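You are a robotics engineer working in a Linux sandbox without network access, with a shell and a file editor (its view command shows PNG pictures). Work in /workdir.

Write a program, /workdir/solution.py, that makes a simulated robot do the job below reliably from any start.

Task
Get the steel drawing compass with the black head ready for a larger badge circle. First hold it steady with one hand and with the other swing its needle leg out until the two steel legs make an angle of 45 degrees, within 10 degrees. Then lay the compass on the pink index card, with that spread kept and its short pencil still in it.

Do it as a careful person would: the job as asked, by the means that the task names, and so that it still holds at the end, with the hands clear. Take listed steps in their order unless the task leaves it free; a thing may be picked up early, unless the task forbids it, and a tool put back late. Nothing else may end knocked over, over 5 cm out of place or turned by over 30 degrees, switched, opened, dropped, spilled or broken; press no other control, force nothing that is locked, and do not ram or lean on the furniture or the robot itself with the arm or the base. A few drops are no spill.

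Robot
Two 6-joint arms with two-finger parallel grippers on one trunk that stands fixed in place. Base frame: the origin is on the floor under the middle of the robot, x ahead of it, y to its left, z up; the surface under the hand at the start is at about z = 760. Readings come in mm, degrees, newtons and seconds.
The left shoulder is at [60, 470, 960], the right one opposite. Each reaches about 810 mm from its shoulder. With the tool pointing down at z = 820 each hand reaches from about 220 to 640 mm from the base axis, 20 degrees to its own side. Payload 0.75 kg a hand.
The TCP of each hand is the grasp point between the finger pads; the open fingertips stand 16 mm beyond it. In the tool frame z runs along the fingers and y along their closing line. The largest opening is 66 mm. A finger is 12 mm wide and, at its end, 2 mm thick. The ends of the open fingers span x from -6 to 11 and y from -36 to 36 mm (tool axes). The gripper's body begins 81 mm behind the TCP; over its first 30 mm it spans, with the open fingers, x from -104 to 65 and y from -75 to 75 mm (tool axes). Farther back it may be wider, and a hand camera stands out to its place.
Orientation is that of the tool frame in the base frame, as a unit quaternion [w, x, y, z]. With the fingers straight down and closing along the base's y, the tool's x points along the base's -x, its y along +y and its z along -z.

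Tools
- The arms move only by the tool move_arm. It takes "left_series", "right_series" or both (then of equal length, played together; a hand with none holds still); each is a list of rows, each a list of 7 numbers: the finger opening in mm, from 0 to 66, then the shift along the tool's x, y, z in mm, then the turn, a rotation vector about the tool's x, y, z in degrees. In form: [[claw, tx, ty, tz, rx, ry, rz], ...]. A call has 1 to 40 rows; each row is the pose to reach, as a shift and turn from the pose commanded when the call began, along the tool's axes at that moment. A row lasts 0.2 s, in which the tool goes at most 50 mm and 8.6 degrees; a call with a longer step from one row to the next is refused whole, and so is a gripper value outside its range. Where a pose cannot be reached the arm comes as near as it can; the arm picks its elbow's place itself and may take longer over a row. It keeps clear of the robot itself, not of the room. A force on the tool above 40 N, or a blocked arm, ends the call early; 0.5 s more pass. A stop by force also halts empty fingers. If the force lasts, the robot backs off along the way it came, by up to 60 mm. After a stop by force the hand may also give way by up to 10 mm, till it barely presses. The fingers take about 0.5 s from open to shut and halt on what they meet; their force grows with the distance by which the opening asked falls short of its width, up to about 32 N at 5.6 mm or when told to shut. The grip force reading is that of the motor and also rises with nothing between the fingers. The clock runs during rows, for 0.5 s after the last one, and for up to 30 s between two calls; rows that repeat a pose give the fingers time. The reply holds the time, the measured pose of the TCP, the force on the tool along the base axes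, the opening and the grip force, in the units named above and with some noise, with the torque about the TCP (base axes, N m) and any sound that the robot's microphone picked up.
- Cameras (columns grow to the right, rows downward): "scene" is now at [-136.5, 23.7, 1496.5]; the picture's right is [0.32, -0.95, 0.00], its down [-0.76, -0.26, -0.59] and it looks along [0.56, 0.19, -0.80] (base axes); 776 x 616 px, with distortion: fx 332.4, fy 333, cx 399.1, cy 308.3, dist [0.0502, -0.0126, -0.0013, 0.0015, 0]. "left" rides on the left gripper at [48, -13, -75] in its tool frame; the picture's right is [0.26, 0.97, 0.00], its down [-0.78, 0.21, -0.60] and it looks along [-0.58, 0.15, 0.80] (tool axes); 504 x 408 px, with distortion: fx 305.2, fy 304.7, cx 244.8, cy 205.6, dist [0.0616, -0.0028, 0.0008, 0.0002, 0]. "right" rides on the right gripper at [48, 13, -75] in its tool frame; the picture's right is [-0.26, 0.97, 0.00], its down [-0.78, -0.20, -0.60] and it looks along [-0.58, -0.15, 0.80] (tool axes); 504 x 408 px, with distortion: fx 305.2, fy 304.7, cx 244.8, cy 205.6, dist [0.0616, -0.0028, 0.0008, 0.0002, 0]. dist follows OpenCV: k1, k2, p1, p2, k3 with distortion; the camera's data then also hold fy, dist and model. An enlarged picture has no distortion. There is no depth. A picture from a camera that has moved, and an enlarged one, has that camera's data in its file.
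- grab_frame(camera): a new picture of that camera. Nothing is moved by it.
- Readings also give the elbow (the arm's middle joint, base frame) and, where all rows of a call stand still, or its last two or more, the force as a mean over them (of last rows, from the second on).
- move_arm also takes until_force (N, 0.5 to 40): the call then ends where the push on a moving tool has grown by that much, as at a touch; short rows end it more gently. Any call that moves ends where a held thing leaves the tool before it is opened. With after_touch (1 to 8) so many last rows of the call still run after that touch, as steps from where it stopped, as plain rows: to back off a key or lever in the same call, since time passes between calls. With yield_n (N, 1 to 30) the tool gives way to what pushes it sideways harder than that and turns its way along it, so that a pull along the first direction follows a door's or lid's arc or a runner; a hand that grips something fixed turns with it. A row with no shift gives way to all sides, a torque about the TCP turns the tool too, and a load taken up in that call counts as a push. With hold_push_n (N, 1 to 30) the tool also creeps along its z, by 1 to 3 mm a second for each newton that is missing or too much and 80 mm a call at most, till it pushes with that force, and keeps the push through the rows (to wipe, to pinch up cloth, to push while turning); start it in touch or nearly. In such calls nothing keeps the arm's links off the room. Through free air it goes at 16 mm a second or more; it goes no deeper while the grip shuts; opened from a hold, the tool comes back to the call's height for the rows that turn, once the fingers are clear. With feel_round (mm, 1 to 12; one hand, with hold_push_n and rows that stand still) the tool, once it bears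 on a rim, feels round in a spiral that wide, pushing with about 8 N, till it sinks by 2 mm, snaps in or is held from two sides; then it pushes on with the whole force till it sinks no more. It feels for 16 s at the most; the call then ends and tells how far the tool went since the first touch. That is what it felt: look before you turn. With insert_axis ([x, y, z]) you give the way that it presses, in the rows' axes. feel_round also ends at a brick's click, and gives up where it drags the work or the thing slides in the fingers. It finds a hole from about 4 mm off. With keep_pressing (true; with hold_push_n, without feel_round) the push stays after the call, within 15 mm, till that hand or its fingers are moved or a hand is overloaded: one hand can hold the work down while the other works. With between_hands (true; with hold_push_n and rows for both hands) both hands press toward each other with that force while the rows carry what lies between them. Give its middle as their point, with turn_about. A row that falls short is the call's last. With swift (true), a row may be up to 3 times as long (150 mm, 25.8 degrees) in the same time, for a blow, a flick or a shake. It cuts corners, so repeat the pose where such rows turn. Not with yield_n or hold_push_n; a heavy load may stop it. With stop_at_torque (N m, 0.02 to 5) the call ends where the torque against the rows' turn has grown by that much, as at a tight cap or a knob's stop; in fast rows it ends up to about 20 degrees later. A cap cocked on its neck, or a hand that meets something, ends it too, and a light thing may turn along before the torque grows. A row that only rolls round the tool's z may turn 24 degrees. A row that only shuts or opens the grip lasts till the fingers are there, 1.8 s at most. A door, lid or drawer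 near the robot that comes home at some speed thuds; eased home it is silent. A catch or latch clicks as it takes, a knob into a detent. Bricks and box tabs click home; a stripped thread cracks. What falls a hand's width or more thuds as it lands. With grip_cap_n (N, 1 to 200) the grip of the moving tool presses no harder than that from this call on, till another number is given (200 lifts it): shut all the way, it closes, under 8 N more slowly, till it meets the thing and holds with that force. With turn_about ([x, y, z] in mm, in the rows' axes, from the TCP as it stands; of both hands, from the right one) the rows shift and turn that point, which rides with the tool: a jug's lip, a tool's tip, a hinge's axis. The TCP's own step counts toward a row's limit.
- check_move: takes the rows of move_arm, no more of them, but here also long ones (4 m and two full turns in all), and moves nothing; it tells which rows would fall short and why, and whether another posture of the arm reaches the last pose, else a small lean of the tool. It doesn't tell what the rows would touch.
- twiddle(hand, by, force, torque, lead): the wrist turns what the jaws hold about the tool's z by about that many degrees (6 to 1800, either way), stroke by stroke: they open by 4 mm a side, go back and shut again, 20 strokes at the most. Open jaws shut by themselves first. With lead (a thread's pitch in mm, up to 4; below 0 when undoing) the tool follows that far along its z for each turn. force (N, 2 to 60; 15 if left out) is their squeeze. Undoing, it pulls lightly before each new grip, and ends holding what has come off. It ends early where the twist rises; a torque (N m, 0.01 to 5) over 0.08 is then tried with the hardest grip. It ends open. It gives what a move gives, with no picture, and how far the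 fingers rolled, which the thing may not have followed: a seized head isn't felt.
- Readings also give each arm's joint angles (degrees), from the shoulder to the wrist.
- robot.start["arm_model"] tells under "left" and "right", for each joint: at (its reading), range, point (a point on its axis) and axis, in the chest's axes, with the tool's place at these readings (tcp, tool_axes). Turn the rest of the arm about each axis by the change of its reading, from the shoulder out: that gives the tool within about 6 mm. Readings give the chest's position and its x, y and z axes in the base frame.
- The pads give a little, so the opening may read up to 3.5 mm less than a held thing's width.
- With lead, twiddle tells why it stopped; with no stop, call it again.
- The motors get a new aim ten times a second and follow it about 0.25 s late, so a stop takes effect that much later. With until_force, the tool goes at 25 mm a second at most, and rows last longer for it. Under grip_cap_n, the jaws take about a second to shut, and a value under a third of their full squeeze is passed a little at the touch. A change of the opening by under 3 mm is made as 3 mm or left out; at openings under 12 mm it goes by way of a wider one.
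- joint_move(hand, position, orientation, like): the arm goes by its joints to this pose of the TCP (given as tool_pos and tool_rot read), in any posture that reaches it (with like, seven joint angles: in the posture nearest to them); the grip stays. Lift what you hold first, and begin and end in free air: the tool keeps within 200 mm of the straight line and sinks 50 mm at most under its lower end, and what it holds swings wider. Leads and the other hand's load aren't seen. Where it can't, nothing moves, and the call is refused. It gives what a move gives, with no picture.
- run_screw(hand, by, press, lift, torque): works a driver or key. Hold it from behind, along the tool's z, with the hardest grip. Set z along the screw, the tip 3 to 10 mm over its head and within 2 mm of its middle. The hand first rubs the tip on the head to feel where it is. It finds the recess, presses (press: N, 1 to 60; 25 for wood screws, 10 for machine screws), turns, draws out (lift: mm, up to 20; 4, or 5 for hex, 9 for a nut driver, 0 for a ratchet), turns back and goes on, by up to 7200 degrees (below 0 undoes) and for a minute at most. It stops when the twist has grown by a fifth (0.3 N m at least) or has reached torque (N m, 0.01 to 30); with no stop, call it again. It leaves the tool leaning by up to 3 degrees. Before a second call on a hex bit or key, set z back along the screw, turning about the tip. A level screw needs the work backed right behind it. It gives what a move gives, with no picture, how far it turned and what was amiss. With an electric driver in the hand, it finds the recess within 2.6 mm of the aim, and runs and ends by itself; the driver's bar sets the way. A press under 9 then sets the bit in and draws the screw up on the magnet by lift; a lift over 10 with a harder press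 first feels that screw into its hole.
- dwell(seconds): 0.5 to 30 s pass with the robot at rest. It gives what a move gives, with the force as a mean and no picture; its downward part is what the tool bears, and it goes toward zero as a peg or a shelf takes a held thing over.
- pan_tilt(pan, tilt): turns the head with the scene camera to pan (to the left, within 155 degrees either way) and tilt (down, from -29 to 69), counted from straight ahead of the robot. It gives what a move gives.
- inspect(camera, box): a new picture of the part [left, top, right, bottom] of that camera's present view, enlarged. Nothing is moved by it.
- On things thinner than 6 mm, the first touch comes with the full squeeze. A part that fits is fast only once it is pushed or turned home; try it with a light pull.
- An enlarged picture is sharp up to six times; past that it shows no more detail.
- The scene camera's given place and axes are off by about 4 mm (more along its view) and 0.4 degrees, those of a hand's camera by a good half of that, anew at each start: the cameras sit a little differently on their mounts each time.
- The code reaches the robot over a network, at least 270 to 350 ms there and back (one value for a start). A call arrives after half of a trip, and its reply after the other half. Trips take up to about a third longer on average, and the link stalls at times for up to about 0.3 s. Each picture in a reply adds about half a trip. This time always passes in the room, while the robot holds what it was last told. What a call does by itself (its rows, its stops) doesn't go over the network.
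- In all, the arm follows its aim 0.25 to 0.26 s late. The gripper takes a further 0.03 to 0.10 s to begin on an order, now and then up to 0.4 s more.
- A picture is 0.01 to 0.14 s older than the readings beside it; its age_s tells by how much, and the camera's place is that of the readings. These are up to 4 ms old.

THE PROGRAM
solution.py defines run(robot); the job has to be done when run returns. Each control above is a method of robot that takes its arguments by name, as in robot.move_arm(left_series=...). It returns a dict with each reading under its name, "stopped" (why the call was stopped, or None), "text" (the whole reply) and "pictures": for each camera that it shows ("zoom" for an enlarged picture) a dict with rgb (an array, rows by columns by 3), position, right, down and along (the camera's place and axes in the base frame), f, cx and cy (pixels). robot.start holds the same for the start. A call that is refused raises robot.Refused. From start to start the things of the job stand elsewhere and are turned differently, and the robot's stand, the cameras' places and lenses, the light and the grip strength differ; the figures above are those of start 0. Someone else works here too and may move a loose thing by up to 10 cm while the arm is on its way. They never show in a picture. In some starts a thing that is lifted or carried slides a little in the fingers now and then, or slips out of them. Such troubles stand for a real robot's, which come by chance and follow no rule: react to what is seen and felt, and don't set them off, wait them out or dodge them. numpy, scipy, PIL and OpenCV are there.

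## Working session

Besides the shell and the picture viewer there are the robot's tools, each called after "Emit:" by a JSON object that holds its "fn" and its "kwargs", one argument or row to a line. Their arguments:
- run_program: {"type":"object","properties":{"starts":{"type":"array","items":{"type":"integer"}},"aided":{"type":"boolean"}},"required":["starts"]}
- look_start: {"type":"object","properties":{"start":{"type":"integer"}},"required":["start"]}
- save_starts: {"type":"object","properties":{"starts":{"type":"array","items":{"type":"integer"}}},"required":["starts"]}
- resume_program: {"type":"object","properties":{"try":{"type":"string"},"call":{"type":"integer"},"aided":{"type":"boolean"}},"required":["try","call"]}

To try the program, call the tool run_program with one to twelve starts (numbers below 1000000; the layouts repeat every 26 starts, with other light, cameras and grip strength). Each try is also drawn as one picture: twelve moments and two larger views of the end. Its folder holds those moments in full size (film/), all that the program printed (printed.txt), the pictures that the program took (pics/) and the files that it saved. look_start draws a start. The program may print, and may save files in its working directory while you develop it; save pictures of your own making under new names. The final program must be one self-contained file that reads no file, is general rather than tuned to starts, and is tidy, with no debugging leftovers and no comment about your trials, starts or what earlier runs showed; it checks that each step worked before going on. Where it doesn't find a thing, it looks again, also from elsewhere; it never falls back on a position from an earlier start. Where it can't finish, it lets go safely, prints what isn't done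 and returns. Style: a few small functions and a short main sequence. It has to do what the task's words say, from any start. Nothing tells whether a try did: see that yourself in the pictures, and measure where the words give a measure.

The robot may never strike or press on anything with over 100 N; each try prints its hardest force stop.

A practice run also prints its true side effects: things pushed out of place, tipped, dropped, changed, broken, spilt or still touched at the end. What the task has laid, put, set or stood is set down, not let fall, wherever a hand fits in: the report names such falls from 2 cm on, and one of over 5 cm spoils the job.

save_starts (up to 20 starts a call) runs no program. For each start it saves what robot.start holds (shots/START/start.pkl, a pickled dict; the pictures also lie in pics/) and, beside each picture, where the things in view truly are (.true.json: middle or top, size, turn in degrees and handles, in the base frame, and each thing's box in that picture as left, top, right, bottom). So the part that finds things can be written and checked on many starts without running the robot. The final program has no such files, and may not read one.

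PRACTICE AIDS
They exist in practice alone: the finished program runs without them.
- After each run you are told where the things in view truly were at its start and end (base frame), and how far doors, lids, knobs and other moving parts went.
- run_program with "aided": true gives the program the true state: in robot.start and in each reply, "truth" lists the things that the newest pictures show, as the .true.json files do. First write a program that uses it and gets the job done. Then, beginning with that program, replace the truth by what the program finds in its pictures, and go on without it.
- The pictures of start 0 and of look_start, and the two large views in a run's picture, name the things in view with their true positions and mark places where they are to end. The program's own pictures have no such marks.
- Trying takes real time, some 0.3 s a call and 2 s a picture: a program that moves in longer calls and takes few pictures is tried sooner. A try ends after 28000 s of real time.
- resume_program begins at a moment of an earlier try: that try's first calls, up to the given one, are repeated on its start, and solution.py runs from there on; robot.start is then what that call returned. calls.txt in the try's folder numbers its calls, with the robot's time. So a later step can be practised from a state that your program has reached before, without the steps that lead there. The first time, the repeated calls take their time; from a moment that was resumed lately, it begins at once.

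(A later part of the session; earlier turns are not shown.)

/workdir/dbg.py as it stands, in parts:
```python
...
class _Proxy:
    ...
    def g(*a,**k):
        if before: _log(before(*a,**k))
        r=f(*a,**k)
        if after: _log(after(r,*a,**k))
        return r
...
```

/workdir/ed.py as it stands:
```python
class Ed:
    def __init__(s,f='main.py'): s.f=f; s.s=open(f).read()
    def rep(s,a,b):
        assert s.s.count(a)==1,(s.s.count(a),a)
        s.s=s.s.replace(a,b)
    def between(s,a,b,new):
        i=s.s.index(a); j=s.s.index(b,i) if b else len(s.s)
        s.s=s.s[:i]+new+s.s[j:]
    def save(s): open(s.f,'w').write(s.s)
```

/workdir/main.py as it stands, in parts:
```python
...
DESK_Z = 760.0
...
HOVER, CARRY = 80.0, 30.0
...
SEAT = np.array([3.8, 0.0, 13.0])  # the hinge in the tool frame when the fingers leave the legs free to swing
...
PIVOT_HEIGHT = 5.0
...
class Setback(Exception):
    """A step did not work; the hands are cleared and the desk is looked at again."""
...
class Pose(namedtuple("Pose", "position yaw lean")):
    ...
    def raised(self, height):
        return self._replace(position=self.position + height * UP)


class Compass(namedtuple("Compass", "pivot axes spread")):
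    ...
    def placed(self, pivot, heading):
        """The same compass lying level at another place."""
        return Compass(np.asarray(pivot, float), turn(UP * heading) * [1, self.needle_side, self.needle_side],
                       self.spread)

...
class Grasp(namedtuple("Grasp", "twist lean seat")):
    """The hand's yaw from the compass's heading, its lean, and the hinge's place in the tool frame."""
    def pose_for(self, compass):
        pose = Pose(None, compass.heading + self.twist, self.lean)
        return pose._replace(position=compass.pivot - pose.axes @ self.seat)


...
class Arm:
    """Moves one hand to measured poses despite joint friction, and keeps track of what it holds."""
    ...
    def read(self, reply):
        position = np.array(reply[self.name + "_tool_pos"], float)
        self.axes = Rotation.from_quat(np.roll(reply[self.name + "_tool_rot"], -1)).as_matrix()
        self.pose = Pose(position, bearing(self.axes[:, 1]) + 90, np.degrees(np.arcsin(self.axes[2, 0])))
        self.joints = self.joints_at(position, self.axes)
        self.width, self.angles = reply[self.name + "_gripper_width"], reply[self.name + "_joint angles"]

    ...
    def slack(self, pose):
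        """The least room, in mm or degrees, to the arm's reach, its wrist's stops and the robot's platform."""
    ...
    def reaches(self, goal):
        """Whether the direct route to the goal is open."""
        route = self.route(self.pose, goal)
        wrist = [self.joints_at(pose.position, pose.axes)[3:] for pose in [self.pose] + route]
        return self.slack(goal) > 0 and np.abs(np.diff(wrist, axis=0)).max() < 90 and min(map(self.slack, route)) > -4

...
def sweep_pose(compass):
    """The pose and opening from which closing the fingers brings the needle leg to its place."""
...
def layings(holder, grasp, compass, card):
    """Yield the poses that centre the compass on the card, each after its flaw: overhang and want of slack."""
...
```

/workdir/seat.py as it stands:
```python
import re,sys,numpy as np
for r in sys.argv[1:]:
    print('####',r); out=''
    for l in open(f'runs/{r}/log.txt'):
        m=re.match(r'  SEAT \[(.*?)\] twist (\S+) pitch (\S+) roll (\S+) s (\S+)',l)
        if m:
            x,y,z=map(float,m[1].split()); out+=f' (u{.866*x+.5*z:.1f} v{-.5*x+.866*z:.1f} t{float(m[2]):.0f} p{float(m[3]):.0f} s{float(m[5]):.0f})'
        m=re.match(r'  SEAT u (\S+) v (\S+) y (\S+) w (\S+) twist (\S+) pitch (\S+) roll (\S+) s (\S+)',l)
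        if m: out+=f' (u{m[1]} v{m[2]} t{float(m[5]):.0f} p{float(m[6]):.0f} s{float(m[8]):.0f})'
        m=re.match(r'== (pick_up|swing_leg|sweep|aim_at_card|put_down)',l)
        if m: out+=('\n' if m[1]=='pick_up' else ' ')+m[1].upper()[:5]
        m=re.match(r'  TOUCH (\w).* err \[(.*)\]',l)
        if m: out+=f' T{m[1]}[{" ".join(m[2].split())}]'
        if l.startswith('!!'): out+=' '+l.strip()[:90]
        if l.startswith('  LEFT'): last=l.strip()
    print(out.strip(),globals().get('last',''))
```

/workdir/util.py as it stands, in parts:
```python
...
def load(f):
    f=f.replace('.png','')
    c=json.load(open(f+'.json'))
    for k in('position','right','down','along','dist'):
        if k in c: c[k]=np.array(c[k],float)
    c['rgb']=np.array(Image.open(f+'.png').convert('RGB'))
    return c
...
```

```bash
cd /workdir; python seat.py 017_start16 017_start18 017_start19 017_start22 017_start23 017_start24 017_start25 | cut -c1-420; cat t3.py
```

```text
#### 017_start16
PICK_ Tl[-0.3 -0.6 2.9] (u10.0 v12.2 t-0 p-2 s20) (u11.1 v10.4 t-2 p-2 s20) SWING (u12.0 v10.5 t-2 p-2 s20) SWEEP (u11.9 v11.1 t-2 p-0 s32) (u12.2 v10.6 t-3 p2 s45) (u12.3 v10.5 t-3 p2 s45) AIM_A (u12.5 v10.0 t-3 p3 s45) PUT_D Tl[1.1 0.5 -0.1] LEFT None overhang -1.0
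#### 017_start18
PICK_ Tl[-0.8 0.7 2.4] (u10.9 v11.7 t-0 p-2 s20) (u12.8 v11.2 t-1 p-1 s20) Tl[0. 1.8 2.6] (u8.1 v11.7 t-1 p-1 s20) (u8.9 v11.4 t1 p-1 s20) SWING (u9.6 v11.3 t0 p-1 s20) SWEEP (u9.8 v12.1 t-1 p-0 s25) (u9.2 v12.3 t-2 p-1 s41) (u9.3 v12.8 t-2 p-1 s44) (u9.4 v12.5 t-2 p-1 s44) AIM_A PUT_D Tl[1.2 -3.1 -3.5]
PICK_ Tr[0.8 3. 1.6] (u7.8 v11.1 t-0 p-2 s44) (u7.8 v10.8 t0 p-2 s44) Tr[0.7 0.8 1.6] (u10.5 v10.7 t-0 p-2 s44) (u11.0 v9.9 t-1 p-3 s44) AIM_A (u11.5 v10.1 t-1 p-3 s45) PUT_D Tr[2.6 1.7 -2.9] LEFT None overhang -1.5
#### 017_start19
PICK_ Tl[-0.4 -0.2 2.9] (u10.1 v12.3 t-0 p-5 s20) (u10.3 v11.4 t1 p-4 s20) SWING (u10.9 v11.2 t1 p-2 s20) SWEEP (u11.3 v10.8 t-0 p-1 s31) (u11.2 v10.9 t-1 p-1 s45) (u11.2 v10.8 t-1 p-1 s45) AIM_A (u11.1 v10.8 t-1 p-2 s45) PUT_D Tl[2.1 1.4 1.8] LEFT None overhang 1.3
#### 017_start22
PICK_ Tl[0. -0.5 1.8] (u9.5 v11.2 t-0 p-4 s20) (u10.0 v11.3 t1 p-3 s20) SWING (u10.5 v10.5 t1 p-2 s21) SWEEP (u10.5 v10.1 t0 p-2 s30) (u10.4 v10.1 t-0 p-2 s44) (u10.5 v10.1 t-1 p-2 s44) AIM_A (u10.6 v10.5 t-1 p-2 s44) PUT_D Tl[1.4 0.4 2.2] LEFT None overhang 1.0
#### 017_start23
PICK_ Tl[-0.2 1.2 3.1] (u10.3 v12.5 t-0 p-2 s20) (u10.8 v12.8 t-2 p-1 s20) SWING (u11.8 v12.2 t-2 p-0 s21) SWEEP (u11.5 v11.6 t-2 p0 s28) (u11.4 v11.4 t-2 p-0 s42) (u11.2 v11.4 t-2 p-1 s46) (u11.2 v11.3 t-2 p-2 s46) AIM_A (u11.0 v12.4 t-2 p0 s46) PUT_D Tl[2.5 -5.1 16.6] LEFT None overhang 3.2
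#### 017_start24
PICK_ Tl[1.7 -1. 3.6] (u7.8 v13.0 t-1 p-1 s20) (u8.5 v12.0 t1 p-1 s20) SWING (u9.5 v11.3 t1 p-1 s20) SWEEP (u9.4 v10.9 t-0 p-1 s28) (u9.3 v10.7 t-1 p-1 s44) (u9.3 v10.7 t-1 p-1 s44) AIM_A (u17.7 v15.9 t-3 p8 s45) (u18.1 v17.5 t-3 p9 s44) PUT_D Tl[-0.9 -1.4 -0.9] LEFT None overhang -2.2
#### 017_start25
PICK_ Tl[-0.7 0.7 3.7] (u10.8 v13.0 t-1 p-7 s20) (u9.8 v12.7 t2 p-6 s20) SWING (u10.5 v12.3 t1 p-6 s20) SWEEP !! SETBACK the right hand can't get there PUT_D Tl[-0.7 2.1 0.]
PICK_ Tl[1.7 0.8 3.9] (u8.6 v13.2 t-1 p-7 s20) (u8.2 v12.4 t2 p-6 s20) Tl[0.3 1.8 3.9] (u11.5 v12.4 t2 p-6 s20) (u11.6 v11.3 t1 p-5 s20) SWING (u11.9 v11.1 t1 p-4 s20) SWEEP !! SETBACK the right hand can't get there PUT_D Tl[-2.8 -1.9 0.]
PICK_ Tl[-1. -0.6 3.9] (u10.4 v13.3 t-1 p-6 s20) (u10.8 v12.9 t1 p-6 s20) SWING (u11.2 v12.5 t0 p-5 s20) SWEEP !! SETBACK the right hand can't get there PUT_D Tl[5. -6.9 0.2]
PICK_ Tl[-1.7 0.6 3.7] (u11.6 v13.1 t-1 p-7 s20) (u11.2 v12.2 t2 p-7 s20) SWING (u12.0 v11.6 t1 p-6 s20) SWEEP !! SETBACK the right hand can't get there PUT_D Tl[-0.5 2. 0.]
PICK_ Tl[-1. -1.2 3.5] (u10.1 v12.9 t-1 p-6 s20) (u9.6 v12.2 t1 p-6 s20) SWING (u10.4 v12.1 t0 p-6 s20) SWEEP !! SETBACK the right hand can't get there PUT_D Tl[0. -0.4 -0.1]
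PICK_ Tl[1.5 1.7 3.5] (u9.4 v12.8 t-1 p-7 s20) (u9.2 v12.0 t1 p-5 s20) SWING (u10.0 v11.3 t1 p-5 s20) SWEEP !! SETBACK the right hand can't get there PUT_D Tl[1.4 -1.9 0.2]
PICK_ Tl[-0.6 -0.8 4.2] (u9.9 v13.6 t-1 p-7 s20) (u9.6 v12.6 t2 p-6 s20) SWING (u10.2 v12.2 t1 p-5 s20) SWEEP !! SETBACK the right hand can't get there PUT_D Tl[-0.5 -0.6 -0.5]
PICK_ Tl[-2. -1.4 4.4] (u10.7 v13.8 t-1 p-7 s20) (u10.4 v13.0 t1 p-6 s20) SWING (u10.7 v12.4 t1 p-5 s20) SWEEP !! SETBACK the right hand can't get there PUT_D Tl[-2.5 1.5 -0.5] LEFT the legs stand at 20 degrees overhang 157.9
from main import *
import main,pickle,json,time,sys
np.set_printoptions(precision=0,suppress=True,linewidth=200)
class Rb: pass
def P(p): return None if p is None else (*map(int,p.position[:2]),int(wrap(p.yaw)))
def put(a,pose): a.pose=pose; a.axes=pose.axes; a.joints=a.joints_at(pose.position,pose.axes)
def trav(a,pose):
    r=''
    if not a.reaches(pose):
        spot = np.array([400, 240 * a.side, max(pose.position[2], a.pose.position[2])]); v=Pose(spot, bearing(a.shoulder - spot), pose.lean)
        r='(via)' if a.reaches(v) else '(VIA FAIL1)'; put(a,v)
        if not a.reaches(pose): r+='(VIA FAIL2)'
    put(a,pose); return r
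def sim(s,rng=None):
    d=pickle.load(open(f'shots/{s}/start.pkl','rb')); rb=Rb(); rb.start=d
    T={t['name']:t for c in['scene','left','right'] for t in json.load(open(f'shots/{s}/pics/000_{c}.true.json'))['things']}
    arms=Arm(rb,'left'),Arm(rb,'right'); arms[0].other,arms[1].other=arms[::-1]
    t0=time.time(); pic=d['pictures']['scene']
    tc=T['index card']; cc=np.array(tc['centre'],float)
    piv=np.array(T['compass head']['pivot'],float)
    comp=c0=Compass(piv,turn(UP*(27.5 if s%26==6 else -17.5)),20)
    yaw=tc['yaw']
    if rng is not None:
        while 1:
            sh=turn(UP*rng.uniform(0,360))@[rng.uniform(40,100),0,0]; which=rng.random()<.6
            c2=cc+sh*which; comp=Compass(piv+sh*(not which),turn(UP*(not which)*rng.uniform(-25,25))@c0.axes,20)
            if min(c2[0]-50,comp.pivot[0]-30)>piv[0]-200 and norm(c2-comp.middle)>110: break
        cc=c2
    line=f"{s} card {cc[:2]} {yaw%180:.0f} c {comp.pivot[:2]} {comp.heading:.0f}"
    card=Card(cc,yaw); ok=False
    for rnd in range(4):
        desk=Desk(comp,card,sorted(free_spots(pic,c0),key=lambda p:norm(p-comp.middle)))
        for a in arms: put(a,Pose(np.array([380,385*a.side,980.]),bearing(a.shoulder-[380,385*a.side,980.]),0.))
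        try: a,g=choose_grasp(arms,desk); p=g.pose_for(comp)
        except Setback: line+=' NO GRASP'; break
        line+=f" | {a.name[0]} {wrap(p.yaw-comp.heading):.0f},{g.lean:.0f} sl{a.slack(p):.0f}"+trav(a,p.raised(HOVER))+trav(a,p)
        a.origin=a.pose; a.grasp=g
        a.take_on(comp.placed(comp.pivot,a.pose.yaw)); put(a,a.pose.raised(CARRY))
        if not comp.is_spread(6) and g.lean==30:
            m=meeting_pose(a,a.grasp,a.carried()); line+=f" meet {P(m)}"
            if m: line+=trav(a,m); line+=trav(a.other,sweep_pose(a.carried())[0].raised(50)); a.load=a.load._replace(spread=45)
        p=card_pose(a,card,6) if a.load.is_spread(6) else None
        if p:
            line+=trav(a,p.raised(CARRY))+trav(a,p); oh=a.carried().overhang(card); line+=f" card {P(p)} oh {oh:.0f} sl {a.slack(p):.0f}"; ok=oh<7 and 'FAIL' not in line and rnd<2; break
        p=relay_pose(a,desk,card); line+=f" relay {P(p)}{' ORIGIN' if p is a.origin else ''}"+trav(a,p.raised(CARRY))+trav(a,p); comp=a.carried()
    return ok,line+f' {time.time()-t0:.1f}'
if sys.argv[1:2]==['r']:
    rng=np.random.default_rng(int(sys.argv[2]))
    for k in range(int(sys.argv[3])):
        ok,line=sim(k%26,rng)
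        if not ok: print(line,flush=True)
else:
    for s in (map(int,sys.argv[1:]) if sys.argv[1:] else range(26)): print(sim(s)[1])
```

```bash
cd /workdir; grep -A22 "== put_down" runs/017_start23/log.txt | cut -c1-200; for f in runs/01[4-7]*/log.txt; do awk -v f=$f '/== put_down/{p=1} /== pick_up/{p=0} /TOUCH/{if(p){n=split($0,a,"err"); printf "%s", a[2]}}' $f; done; echo
```

```text
== put_down call 77 t 119.8
    78 122.0 ml [318.2 -14.1 805. ] q [ 59  35  95  21  22 148] F [ 11 -15  -8] w 15.1  
    79 123.1 ml [315.4 -11.8 805.1] q [ 60  35  96  19  22 150] F [  8 -13  -9] w 15.1  
  go left [316.9 -12.5 804.8] yaw -74.2 lean 30.0 err [-1.5  0.7  0.3] lag [ 0.2 -0.3 -0.2 -0.   0.3  0.3] [-0.  -2.3 -1.3 -0.2 -0.3  0.2]
    80 124.3 ml [317.8 -16.9 793.9] q [ 60  37  95  22  19 147] F [-8 13  4] w 15.1  
    81 125.4 ml [318.  -17.1 792.9] q [ 60  37  95  22  20 147] F [-9 12  5] w 15.1  
    82 126.4 ml [318.3 -16.9 791. ] q [ 59  37  95  22  19 146] F [-7 10  8] w 15.1  
    83 127.5 ml [319.3 -17.9 791.2] q [ 59  37  95  23  19 146] F [-8 12 11] w 15.1  
    84 128.6 ml [319.4 -17.6 791.4] q [ 59  37  94  22  20 146] F [-5  6  1] w 15.1  
  TOUCH left [316.9 -12.5 774.8] yaw -74.2 lean 30.0 err [ 2.5 -5.1 16.6]
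    85 129.8 ml [320.  -16.3 790.9] q [ 59  37  94  22  20 146] F [-3  3  1] w 30.2  
    86 131.1 ml [323.7 -15.  818.9] q [ 59  34  94  20  24 148] F [-3  2 -8] w 30.2  
== survey call 86 t 131.1
== clear_hands call 86 t 131.1
    87 132.5 ml [323.5 -15.5 892.5] q [ 59  27  90  14  34 155] F [-1  2 -8] w 30.2  
    88 138.0 ml [411.1 268.  956.7] q [26 14 91  7 79 48] F [16 -8  0] w 66.0  
    89 141.1 ml [379.8 384.1 986.5] q [ 15  -4 109   0  74  -1] F [14 -4  3] w 66.0  
    90 142.2 jl [379.9 384.7 980.3] q [ 15  -3 109   0  74   0] F [ 2 -2  7] w 66.0  
  CARD 092_scene Card(centre=array([306., -71., 760.]), yaw=np.float64(110.0))
  FIT 093_zoom piv [311.4 -34.9 764.8] h -76.9 up [0.7 0.7] s 44.9 | 1.00 1.00 1.00 0.98 0.38 0.21 0.80 0.89 | match d [-0.4 -0.3  0.2]
  FIND [-4.7  1.3 -0.2] guess piv [316.  -36.2 765. ] h -80.0 up [0. 0.] s 45.0
  LEFT None overhang 3.2
  LEFT None overhang 3.2
 [1.1 1.2 2.7] [ 0.2 -3.4  3.3] [-0.4 -2.5  5.5] [ 3.8 -1.4 -0.2] [-0.7  1.8  0.8] [-0.1  2.6  0.9] [-2.5 -0.2 -0.4] [-1.4  1.3 -1.7] [ 1.5  1.1 -5.7] [ 0.1 -1.4  7.6] [ 0.2 -1.9 -0.3] [ 1.4 -2.1 -0.4] [ 1.2 -0.1 -2.9] [-0.3  1.9  6.1] [-0.7  0.8  3.7] [ 0.6 -1.2 -6. ] [ 0.1 -1.   3.1] [ 0.1 -0.2 -1.4] [-0.2 -1.3  4.6] [ 0.2  2.9 -2.1] [1.9 0.2 3.9] [ 1.1  0.5 -0.1] [ 1.2 -3.1 -3.5] [ 2.6  1.7 -2.9] [2.1 1.4 1.8] [1.4 0.4 2.2] [ 2.5 -5.1 16.6] [-0.9 -1.4 -0.9] [-0.7  2.1  0. ] [-2.8 -1.9  0. ] [ 5.  -6.9  0.2] [-0.5  2.   0. ] [ 0.  -0.4 -0.1] [ 1.4 -1.9  0.2] [-0.5 -0.6 -0.5] [-2.5  1.5 -0.5]
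```

```bash
cd /workdir; grep -n "12[0-9]\.\|13[01]\." runs/017_start23/calls.txt | cut -c1-150 | tail -14; cat > solution.py <<'E'
def run(robot):
    for cam in ("left","scene"):
        r=robot.grab_frame(camera=cam)
        for t in r.get("truth") or []:
            if "compass" in t["name"] or "card" in t["name"]: print(cam,t["name"],t.get("centre"),t.get("foot_top_z"),t.get("tilt"))
    print(robot.dwell(seconds=0.5)["left_tool_pos"])
E
```

```text
77:77 120.2 s grab_frame
78:78 122.0 s move_arm
79:79 123.1 s move_arm
80:80 124.3 s move_arm
81:81 125.4 s move_arm
82:82 126.4 s move_arm
83:83 127.5 s move_arm
84:84 128.6 s move_arm
85:85 129.8 s move_arm
86:86 131.1 s move_arm
```

Emit:
{"fn": "resume_program", "kwargs": {
  "try": "runs/017_start23",
  "call": 84,
  "aided": true
}}

```text
start 23: the program ran to its end; ended at 131 s after 3 calls; force stops 0; side effects: compass head is still touched; picture: runs/018_start23/film.png
truly, at the start (base frame, mm): drawing compass middle [412.0, 107.0, 765.0], turned -90.0 degrees; compass needle leg middle [419.0, 127.0, 764.0], turned to 23.6 degrees (shut 6.0, open 90.0); index card middle [310.0, -64.0, 761.0], turned -70.0 degrees; short pencil middle [424.0, 94.0, 766.0], turned -15.0 degrees; compass head middle [380.0, 130.0, 765.0], turned to 11.8 degrees (shut 0.0, open 48.0); drawing sheet middle [588.0, 368.0, 760.0], its own corners [[487.0, 519.0, 760.0], [479.0, 222.0, 760.0], [689.0, 217.0, 760.0], [697.0, 514.0, 760.0]], 100% lying open; large paper disc middle [525.0, -235.0, 760.0], its own corners [[497.0, -207.0, 760.0], [497.0, -263.0, 760.0], [553.0, -263.0, 760.0], [554.0, -206.0, 760.0]], 100% lying open; steel ruler middle [611.0, -16.0, 760.0], turned -90.0 degrees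; medium paper disc middle [520.0, -325.0, 760.0], its own corners [[493.0, -312.0, 760.0], [507.0, -352.0, 760.0], [547.0, -338.0, 760.0], [533.0, -298.0, 760.0]], 100% lying open; long pencil middle [735.0, 350.0, 764.0], turned -86.0 degrees
truly, at the end (base frame, mm): drawing compass middle [303.0, -64.0, 767.0], turned -160.0 degrees; compass needle leg middle [340.0, -56.0, 767.0], turned to 48.0 degrees (shut 6.0, open 90.0); index card middle [310.0, -67.0, 761.0], turned -70.0 degrees; compass head middle [314.0, -26.0, 767.0], turned to 24.0 degrees (shut 0.0, open 48.0); short pencil middle [295.0, -80.0, 767.0], turned -84.0 degrees; compass clamp nut middle [289.0, -97.0, 767.0], turned to 0.0 degrees (shut 0.0, open 180.0); small paper disc middle [515.0, -397.0, 760.0], its own corners [[496.0, -395.0, 760.0], [513.0, -417.0, 760.0], [535.0, -399.0, 760.0], [517.0, -377.0, 760.0]], 100% lying open; medium paper disc middle [520.0, -325.0, 760.0], its own corners [[493.0, -312.0, 760.0], [507.0, -352.0, 760.0], [547.0, -338.0, 760.0], [533.0, -298.0, 760.0]], 100% lying open; ribbon middle [545.0, -473.0, 761.0], its own corners [[488.0, -460.0, 760.0], [489.0, -481.0, 760.0], [602.0, -484.0, 760.0], [600.0, -463.0, 760.0]], 100% lying open; steel ruler middle [611.0, -16.0, 760.0], turned -90.0 degrees; large paper disc middle [525.0, -235.0, 760.0], its own corners [[497.0, -207.0, 760.0], [497.0, -263.0, 760.0], [553.0, -263.0, 760.0], [554.0, -206.0, 760.0]], 100% lying open; ribbon middle [550.0, -525.0, 761.0], its own corners [[494.0, -509.0, 760.0], [495.0, -530.0, 760.0], [606.0, -541.0, 760.0], [606.0, -519.0, 760.0]], 100% lying open; safety pin middle [635.0, -370.0, 761.0], turned -55.0 degrees; ribbon middle [556.0, -577.0, 761.0], its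 own corners [[501.0, -557.0, 760.0], [500.0, -578.0, 761.0], [611.0, -595.0, 760.0], [612.0, -575.0, 760.0]], 100% lying open; large paper disc middle [645.0, -250.0, 760.0], its own corners [[612.0, -227.0, 760.0], [622.0, -282.0, 760.0], [678.0, -273.0, 760.0], [668.0, -217.0, 760.0]], 100% lying open; round badge card middle [675.0, -450.0, 761.0], turned -90.0 degrees
truly, parts that move: compass needle leg turns from 6 (shut) to 90 (open) degrees: 23.6 at the start, 23.6 to 48.1 on the way, 48 at the end; compass head turns from 0 (shut) to 48 (open) degrees: 11.8 at the start, 11.8 to 24 on the way, 24 at the end; glue stick knob turns from 0 (shut) to 180 (open) degrees: -0 at the start, -0 to -0 on the way, -0 at the end; compass clamp nut turns from 0 (shut) to 180 (open) degrees: 0 at the start, 0 to 0 on the way, 0 at the end
left drawing compass [303.0, -64.0, 767.0] [762.0, 773.0] 1
left compass needle leg [340.0, -56.0, 767.0] None None
left index card [310.0, -67.0, 761.0] [760.0, 762.0] 0
left compass head [314.0, -26.0, 767.0] None None
left compass clamp nut [289.0, -97.0, 767.0] None None
left round badge card [685.0, -535.0, 761.0] [760.0, 761.0] 0
scene drawing compass [303.0, -64.0, 767.0] [762.0, 773.0] 1
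scene compass needle leg [340.0, -56.0, 767.0] None None
scene index card [310.0, -67.0, 761.0] [760.0, 762.0] 0
scene compass head [314.0, -26.0, 767.0] None None
scene compass clamp nut [289.0, -97.0, 767.0] None None
scene round badge card [675.0, -450.0, 761.0] [760.0, 761.0] 0
scene round badge card [685.0, -535.0, 761.0] [760.0, 761.0] 0
[319.5, -17.8, 791.5]
```

```bash
cd /workdir; cat > dis.py <<'E'
import re,glob,numpy as np
np.set_printoptions(precision=0,suppress=True,linewidth=200)
for kind in('== sweep','== pick_up'):
    rows=[]
    for f in sorted(glob.glob('runs/01[4-9]*/log.txt')+glob.glob('runs/02*/log.txt')):
        L=open(f).read().split('\n'); seen=set()
        for i,l in enumerate(L):
            if l.startswith(kind):
                for j in range(i,min(i+30,len(L))):
                    m=re.match(r'  FIND \[(.*?)\] guess piv \[.*?\] h (\S+)',L[j])
                    if m:
                        m2=re.match(r'  FIT \d+_(\w+) piv .*? h (\S+)',L[j-1])
                        if m2[1] not in seen:
                            seen.add(m2[1]); rows.append((f[5:-8].replace('_start','/'),m2[1][0],np.array(m[1].split(),float),(float(m2[2])-float(m[2])+180)%360-180))
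                        break
    print(kind); print(' | '.join(f'{a} {b} {c} {d:.0f}' for a,b,c,d in rows))
E
python dis.py
cat > t6.py <<'E'
from main import *
import pickle
class Rb: pass
rb=Rb(); rb.start=pickle.load(open('shots/0/start.pkl','rb'))
arms=Arm(rb,'left'),Arm(rb,'right'); arms[0].other,arms[1].other=arms[::-1]
c=Compass(np.zeros(3),np.eye(3),20.); g=Grasp(0,30,SEAT)
for h in arms:
  for x in (320,350,380):
    print(h.name,x,'y:',list(range(-175,176,25)))
    for hd in range(-100,101,10):
        row=[]
        for y in range(-175,176,25):
            t=c.placed([x,y,795],hd); a,b=h.slack(g.pose_for(t)),h.other.slack(sweep_pose(t)[0])
            row.append(f'{a:3.0f}/{b:3.0f}' if a>=10 and b>=30 else '   .   ')
        if any('/' in r for r in row): print(f'{hd:4d}',' '.join(row[:9] if h.name=='left' else row[6:]))
E
python t6.py
```

```text
== sweep
014/0 r [ 7.  3. -9.] 3 | 014/15 r [ 7. 12. -2.] 1 | 014/21 r [ -8. -10.   7.] -6 | 014/6 r [ 5. -7.  4.] 7 | 014/7 r [-3.  2. -1.] -5 | 015/30 l [ 3. -3. -4.] 2 | 015/32 r [  5. -10.  -6.] 6 | 015/36 r [2. 9. 0.] 4 | 015/38 r [-6. -8.  5.] -6 | 015/40 r [-3. -6.  6.] -3 | 015/58 r [  6. -11.  -3.] 6 | 016/10 r [ 3. 10.  2.] 4 | 016/12 r [-7. -8.  2.] -6 | 016/36 r [ 2.  9. -1.] 4 | 016/40 r [-4. -6.  6.] -4 | 017/16 r [-6. -3.  1.] -7 | 017/18 r [ -1. -15.   0.] 1 | 017/19 r [ 2. -1.  2.] 1 | 017/22 r [ 4.  6. -2.] -4 | 017/23 r [ 5.  4. -1.] 1 | 017/24 r [ -2. -18.   5.] 4 | 017/25 r [11. 10. -6.] 10
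== pick_up
014/0 l [-10.  -4.   1.] -2 | 014/15 l [-15.  -4.  -3.] -3 | 014/21 l [ 2.  4. -7.] 5 | 014/6 l [ 1. -6. -1.] -1 | 014/7 l [-12.   7.  -4.] 5 | 014/7 r [-12.   2.   2.] -5 | 015/30 r [7. 4. 2.] 1 | 015/32 l [10. -3. -1.] -1 | 015/36 l [-6. -2. -2.] -3 | 015/38 l [-7. 14. -3.] 5 | 015/40 l [-6.  8. -6.] 2 | 015/58 l [ 0. -8. -3.] -1 | 016/10 l [-0. -5. -2.] -4 | 016/12 l [-5. 13. -3.] 5 | 016/36 l [-6. -2. -2.] -3 | 016/40 l [-6.  8. -5.] 2 | 017/16 l [ 1.  7. -4.] 5 | 017/18 l [-5.  7. -4.] 2 | 017/18 r [-1. -1.  2.] 3 | 017/19 l [-4.  1. -2.] -1 | 017/22 l [-5. -2. -1.] 0 | 017/23 l [-10.   4.  -3.] 0 | 017/24 l [ 2. 12. -5.] 0 | 017/25 l [ -9. -14.   0.] -4
== sweep
014/0 r [ 7.  3. -9.] 3 | 014/15 r [ 7. 12. -2.] 1 | 014/21 r [ -8. -10.   7.] -6 | 014/6 r [ 5. -7.  4.] 7 | 014/7 r [-3.  2. -1.] -5 | 015/30 l [ 3. -3. -4.] 2 | 015/32 r [  5. -10.  -6.] 6 | 015/36 r [2. 9. 0.] 4 | 015/38 r [-6. -8.  5.] -6 | 015/40 r [-3. -6.  6.] -3 | 015/58 r [  6. -11.  -3.] 6 | 016/10 r [ 3. 10.  2.] 4 | 016/12 r [-7. -8.  2.] -6 | 016/36 r [ 2.  9. -1.] 4 | 016/40 r [-4. -6.  6.] -4 | 017/16 r [-6. -3.  1.] -7 | 017/18 r [ -1. -15.   0.] 1 | 017/19 r [ 2. -1.  2.] 1 | 017/22 r [ 4.  6. -2.] -4 | 017/23 r [ 5.  4. -1.] 1 | 017/24 r [ -2. -18.   5.] 4 | 017/25 r [11. 10. -6.] 10
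== pick_up
014/0 l [-10.  -4.   1.] -2 | 014/15 l [-15.  -4.  -3.] -3 | 014/21 l [ 2.  4. -7.] 5 | 014/6 l [ 1. -6. -1.] -1 | 014/7 l [-12.   7.  -4.] 5 | 014/7 r [-12.   2.   2.] -5 | 015/30 r [7. 4. 2.] 1 | 015/32 l [10. -3. -1.] -1 | 015/36 l [-6. -2. -2.] -3 | 015/38 l [-7. 14. -3.] 5 | 015/40 l [-6.  8. -6.] 2 | 015/58 l [ 0. -8. -3.] -1 | 016/10 l [-0. -5. -2.] -4 | 016/12 l [-5. 13. -3.] 5 | 016/36 l [-6. -2. -2.] -3 | 016/40 l [-6.  8. -5.] 2 | 017/16 l [ 1.  7. -4.] 5 | 017/18 l [-5.  7. -4.] 2 | 017/18 r [-1. -1.  2.] 3 | 017/19 l [-4.  1. -2.] -1 | 017/22 l [-5. -2. -1.] 0 | 017/23 l [-10.   4.  -3.] 0 | 017/24 l [ 2. 12. -5.] 0 | 017/25 l [ -9. -14.   0.] -4Traceback (most recent call last):
  File "/workdir/t6.py", line 1, in <module>
    from main import *
  File "/workdir/main.py", line 12, in <module>
    from scipy.ndimage import gaussian_filter1d
    from scipy._lib import _pep440
    from scipy._lib._testutils import PytestTester
    import inspect
    for k, v in dis.COMPILER_FLAG_NAMES.items():
                ^^^^^^^^^^^^^^^^^^^^^^^
AttributeError: module 'dis' has no attribute 'COMPILER_FLAG_NAMES' (consider renaming '/workdir/dis.py' since it has the same name as the standard library module named 'dis' and prevents importing that standard library module)
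```

```bash
cd /workdir; mv dis.py gaps.py; rm -f __pycache__/dis.*; cat main.py dbg.py > solution.py; python t6.py | cut -c1-90
```

```text
left 320 y: [-175, -150, -125, -100, -75, -50, -25, 0, 25, 50, 75, 100, 125, 150, 175]
-100    .       .     25/ 95  46/ 95  55/ 93  60/ 89  65/ 84  70/ 79  75/ 74
 -90    .     13/108  34/106  38/102  43/ 98  48/ 94  53/ 89  59/ 85  64/ 81
 -80    .     15/112  18/109  22/106  26/102  31/ 98  37/ 95  43/ 91  50/ 86
 -70    .       .       .       .       .       .     14/ 92  20/ 76  27/ 58
 -50    .     11/112  11/ 99  11/ 84  11/ 69  11/ 53  11/ 37    .       .   
left 350 y: [-175, -150, -125, -100, -75, -50, -25, 0, 25, 50, 75, 100, 125, 150, 175]
-100    .       .       .     30/ 96  51/ 92  61/ 87  65/ 83  70/ 78  75/ 73
 -90    .       .     20/104  40/100  44/ 96  49/ 93  54/ 89  59/ 84  65/ 80
 -80    .       .     21/108  25/104  29/101  34/ 97  39/ 94  45/ 82  51/ 65
 -70    .       .       .       .     10/100  14/ 85  19/ 70  25/ 53  32/ 37
 -50    .       .     18/ 74  18/ 60  18/ 46  18/ 30    .       .       .   
 -40    .       .     22/ 50  25/ 36    .       .       .       .       .   
left 380 y: [-175, -150, -125, -100, -75, -50, -25, 0, 25, 50, 75, 100, 125, 150, 175]
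-100    .       .       .     13/ 94  33/ 90  52/ 86  65/ 81  70/ 77  74/ 73
 -90    .       .       .     25/ 99  45/ 95  50/ 91  55/ 87  59/ 84  65/ 70
 -80    .       .     13/106  27/103  31/100  36/ 89  41/ 74  46/ 59  52/ 43
 -70    .       .       .     10/ 88  14/ 75  18/ 61  23/ 46  28/ 31    .   
 -50    .       .     13/ 48  13/ 35    .       .       .       .       .   
right 320 y: [-175, -150, -125, -100, -75, -50, -25, 0, 25, 50, 75, 100, 125, 150, 175]
  50  11/ 86  11/ 88  11/ 88  11/ 88  11/ 88  11/ 88  11/ 88  11/ 88    .   
  60    .       .       .       .       .       .       .       .       .   
  70  27/ 61  20/ 61  14/ 61    .       .       .       .       .       .   
  80  50/ 46  43/ 46  37/ 46  31/ 46  26/ 46  22/ 46  18/ 46  15/ 46    .   
right 350 y: [-175, -150, -125, -100, -75, -50, -25, 0, 25, 50, 75, 100, 125, 150, 175]
  30  14/ 53  14/ 69  14/ 86  14/101  14/110  14/113  12/116    .       .   
  40  25/ 81  25/ 95  25/ 98  25/102  25/105  25/109  22/112    .       .   
  50  15/ 85  16/ 89  17/ 93  18/ 97  18/101  18/105  18/108    .       .   
  60    .       .       .       .       .       .       .       .       .   
  70  32/ 68  25/ 74  19/ 80  14/ 85  10/ 91    .       .       .       .   
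  80  51/ 55  45/ 62  39/ 67  34/ 66  29/ 67  25/ 70  21/ 74    .       .   
  90  65/ 33  59/ 41  54/ 37  49/ 35  44/ 36  40/ 39  20/ 43    .       .   
right 380 y: [-175, -150, -125, -100, -75, -50, -25, 0, 25, 50, 75, 100, 125, 150, 175]
  10    .       .       .       .     19/ 35    .       .       .       .   
  20    .       .     36/ 34  36/ 48  34/ 62  11/ 76    .       .       .   
  30  44/ 30  44/ 47  44/ 62  44/ 77  44/ 90  24/103    .       .       .   
  40  31/ 58  31/ 75  31/ 90  30/101  30/104  29/108  11/111    .       .   
  50    .       .     10/ 92  11/ 96  12/100  13/103  13/107    .       .   
  60    .       .       .       .       .       .       .       .       .   
  70  34/ 68  28/ 73  23/ 78  18/ 84  14/ 89  10/ 93    .       .       .   
  80  52/ 55  46/ 62  41/ 68  36/ 75  31/ 80  27/ 82  13/ 85    .       .   
  90  65/ 36  59/ 44  55/ 50  50/ 48  45/ 48  25/ 50    .       .       .   
```

```bash
cd /workdir; for f in runs/01[4-7]*/log.txt; do awk -v f=${f:5:12} '/== swing_leg/{p=1;next} /== sweep/{if(p)print f,l; p=0} /^  go/{l=$0}' $f | head -1 | cut -c1-64; done | sed 's/_start/ /; s/  */ /g' | paste - - ; python - <<'E'
from ed import Ed
e=Ed()
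e.rep('''        self.opening, self.camera_shift, self.desk_z = 66.0, np.zeros(3), DESK_Z
''','''        self.caution = 0.0  # extra slack asked of new plans once a goal has turned out to be out of reach
        self.opening, self.camera_shift, self.desk_z = 66.0, np.zeros(3), DESK_Z
''')
e.rep('''        if not self.reaches(pose):
            raise Setback(f"the {self.name} hand can't get there")
''','''        if not self.reaches(pose):
            self.caution += 15
            raise Setback(f"the {self.name} hand can't get there")
''')
e.rep('''        if not self.reaches(pose):
            spot =''','''        if self.slack(pose) > 0 and not self.reaches(pose):
            spot =''')
e.between('def meeting_pose(','def layings(',
'''def meeting_pose(holder, grasp, compass):
    """The nearest pose of the holding hand at which the other hand gets at the needle leg, or None.

    The two arms' readings disagree about where the compass is, so the other hand needs ample slack.
    """
    swinger, poses = holder.other, []
    for x, y, heading in product(range(320, 420, 30), range(-150, 151, 25), range(-100, 101, 5)):
        there = compass.placed([x, y, holder.desk_z + PIVOT_HEIGHT + CARRY], heading)
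        pose = grasp.pose_for(there)
        if holder.slack(pose) >= 18 + holder.caution and swinger.slack(sweep_pose(there)[0]) >= 60 + swinger.caution:
            poses.append(pose)
    return min(poses, key=holder.effort, default=None)


''')
e.rep('''arm.slack(pose.raised(HOVER))) >= margin:''','''arm.slack(pose.raised(HOVER))) >= margin + arm.caution:''')
e.save()
E
python t3.py | cut -c1-200
```

```text
014 0/l go left [341.7 -92.5 806. ] yaw -41.9 lean 30.0 e	014 15/ go left [341.7 -93.9 806.5] yaw -38.8 lean 30.0 e
014 21/ go left [341.7 -94.1 803. ] yaw -38.5 lean 30.0 e	014 6/l go left [341.6 -18.8 809.1] yaw -41.0 lean 30.0 e
014 7/l go left [322.5 158.5 805.3] yaw -102.9 lean 30.0 	015 30/ go right [369.8 45.6 811.1] yaw 22.2 lean 30.0 e
015 32/ go left [321.8 159.9 802.4] yaw -100.5 lean 30.0 	015 36/ go left [341.7 -94. 809.3] yaw -38.3 lean 30.0 e
015 38/ go left [342.1 -92.9 805.2] yaw -41.9 lean 30.0 e	015 40/ go left [342.5 -93.9 805.7] yaw -38.5 lean 30.0 e
015 58/ go left [321.2 159.5 805.5] yaw -98.4 lean 30.0 e	016 10/ go left [342.2 -93.1 807.8] yaw -41.0 lean 30.0 e
016 12/ go left [342.6 -93.6 804.6] yaw -42.0 lean 30.0 e	016 36/ go left [341.9 -93.5 808.5] yaw -38.6 lean 30.0 e
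016 40/ go left [343. -93.4 805.1] yaw -41.4 lean 30.0 e	017 16/ go left [342. -92.4 805.7] yaw -41.8 lean 30.0 e
017 18/ go left [343. -94.4 805.2] yaw -39.4 lean 30.0 e	017 19/ go left [342.3 -93.2 806.7] yaw -39.1 lean 30.0 e
017 22/ go left [342.4 -93.5 806.5] yaw -38.7 lean 30.0 e	017 23/ go left [342.1 -92.7 805.2] yaw -42.0 lean 30.0 e
017 24/ go left [343.2 -94.9 805.2] yaw -38.9 lean 30.0 e	017 25/ go left [342.2 -94. 810.4] yaw -38.4 lean 30.0 e
0 card [331. -35.] 73 c [430.  30.] -18 | l 0,30 sl60 meet (343, -118, -45)(via) card (367, -7, -122) oh -2 sl 51 1.1
1 card [396. -72.] 89 c [380.  80.] -18 | l 0,30 sl35 meet (343, -118, -45)(via) card (423, -35, -107) oh -2 sl 18 1.1
2 card [417. -80.] 149 c [380.  80.] -18 | l 0,30 sl35 meet (343, -118, -45) card (399, -37, -47) oh -2 sl 14 1.1
3 card [ 364. -165.] 145 c [380.  80.] -18 | l 0,30 sl35 meet (343, -118, -45) card (349, -121, -51) oh -2 sl 16 1.1
4 card [ 419. -183.] 59 c [380.  30.] -18 | r 7,30 sl24 meet (371, 45, 25)(via) card (390, -207, 55) oh 1 sl 23 1.0
5 card [ 396. -142.] 74 c [380. 130.] -18 | l 0,30 sl35 meet (343, -118, -45)(via) card (388, -97, -86) oh 3 sl 18 1.0
6 card [679. 430.] 44 c [495. 679.] 28 | l 14,30 sl30 meet (343, -118, -45) card (633, 423, 28) oh -2 sl 58 1.0
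7 card [277. -89.] 177 c [380. 180.] -18 | l 0,30 sl35 meet (343, -118, -45) relay (334, 85, 90) | r 0,30 sl42 card (312, -118, 161) oh -2 sl 103 1.5
8 card [316.  15.] 136 c [430.  80.] -18 | l 0,30 sl64 meet (343, -118, -45) card (304, 56, -56) oh -1 sl 7 1.0
9 card [ 389. -128.] 145 c [430.  80.] -18 | l 0,30 sl64 meet (343, -118, -45) card (371, -88, -47) oh -1 sl 19 1.0
10 card [ 421. -122.] 94 c [380.  80.] -18 | l 0,30 sl35 meet (343, -118, -45)(via) card (413, -83, -78) oh 2 sl 21 1.0
11 card [281. -61.] 174 c [380. 130.] -18 | l 0,30 sl35 meet (343, -118, -45) relay (368, 60, 30) | r 0,30 sl41(via) card (315, -91, 158) oh -2 sl 99 1.4
12 card [ 333. -170.] 135 c [380.  80.] -18 | l 0,30 sl35 meet (343, -118, -45) card (319, -132, -53) oh -0 sl 18 1.1
13 card [ 331. -195.] 4 c [430.  30.] -18 | l 0,30 sl60 meet (343, -118, -45) relay (416, 11, 15) | r 0,30 sl60(via) card (370, -219, 168) oh -2 sl 118 1.5
14 card [454. -85.] 75 c [380.  80.] -18 | l 0,30 sl35 meet (343, -118, -45)(via) card (449, -42, -89) oh 2 sl 20 1.1
15 card [387. -55.] 23 c [380. 130.] -18 | l 0,30 sl35 meet (343, -118, -45) card (344, -49, 11) oh -1 sl 7 1.1
16 card [ 346. -134.] 150 c [380. 180.] -18 | l 0,30 sl35 meet (343, -118, -45) card (327, -91, -46) oh -2 sl 18 1.1
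17 card [261. -37.] 129 c [380. 180.] -18 | l 0,30 sl35 meet (343, -118, -45) relay (334, 85, 90) | r 0,30 sl42 card (263, -83, 113) oh -2 sl 21 1.5
18 card [ 330. -102.] 168 c [430. 130.] -18 | l 0,30 sl61 meet (343, -118, -45) relay (397, 60, 30) | r 0,30 sl42(via) card (360, -136, 152) oh -2 sl 103 1.5
19 card [ 334. -149.] 141 c [380.  80.] -18 | l 0,30 sl35 meet (343, -118, -45) card (322, -104, -55) oh -2 sl 14 1.1
20 card [ 373. -115.] 42 c [430.  80.] -18 | l 0,30 sl64 meet (343, -118, -45) relay (397, 52, 30) | r 0,30 sl43 card (339, -129, 38) oh 1 sl 14 1.4
21 card [331. -25.] 17 c [430.  30.] -18 | l 0,30 sl60 meet (343, -118, -45)(via) card (364, 1, -147) oh 2 sl 18 1.1
22 card [327. -71.] 134 c [380.  80.] -18 | l 0,30 sl35 meet (343, -118, -45) card (314, -33, -54) oh -0 sl 18 1.0
23 card [310. -64.] 110 c [380. 130.] -18 | l 0,30 sl35 meet (343, -118, -45)(via) card (322, -19, -86) oh -2 sl 51 1.0
24 card [333. -48.] 72 c [430.  30.] -18 | l 0,30 sl60 meet (343, -118, -45)(via) card (370, -20, -123) oh -2 sl 38 1.0
25 card [ 366. -125.] 71 c [380.  80.] -18 | l 0,30 sl35 meet (343, -118, -45)(via) card (374, -87, -100) oh 2 sl 19 1.1
```

```bash
cd /workdir; (python t3.py r 1 52 > /tmp/a.txt & python t3.py r 2 52 > /tmp/b.txt; wait); cat /tmp/a.txt /tmp/b.txt | cut -c1-260; cat main.py dbg.py > solution.py
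```

```text
(no output)
```

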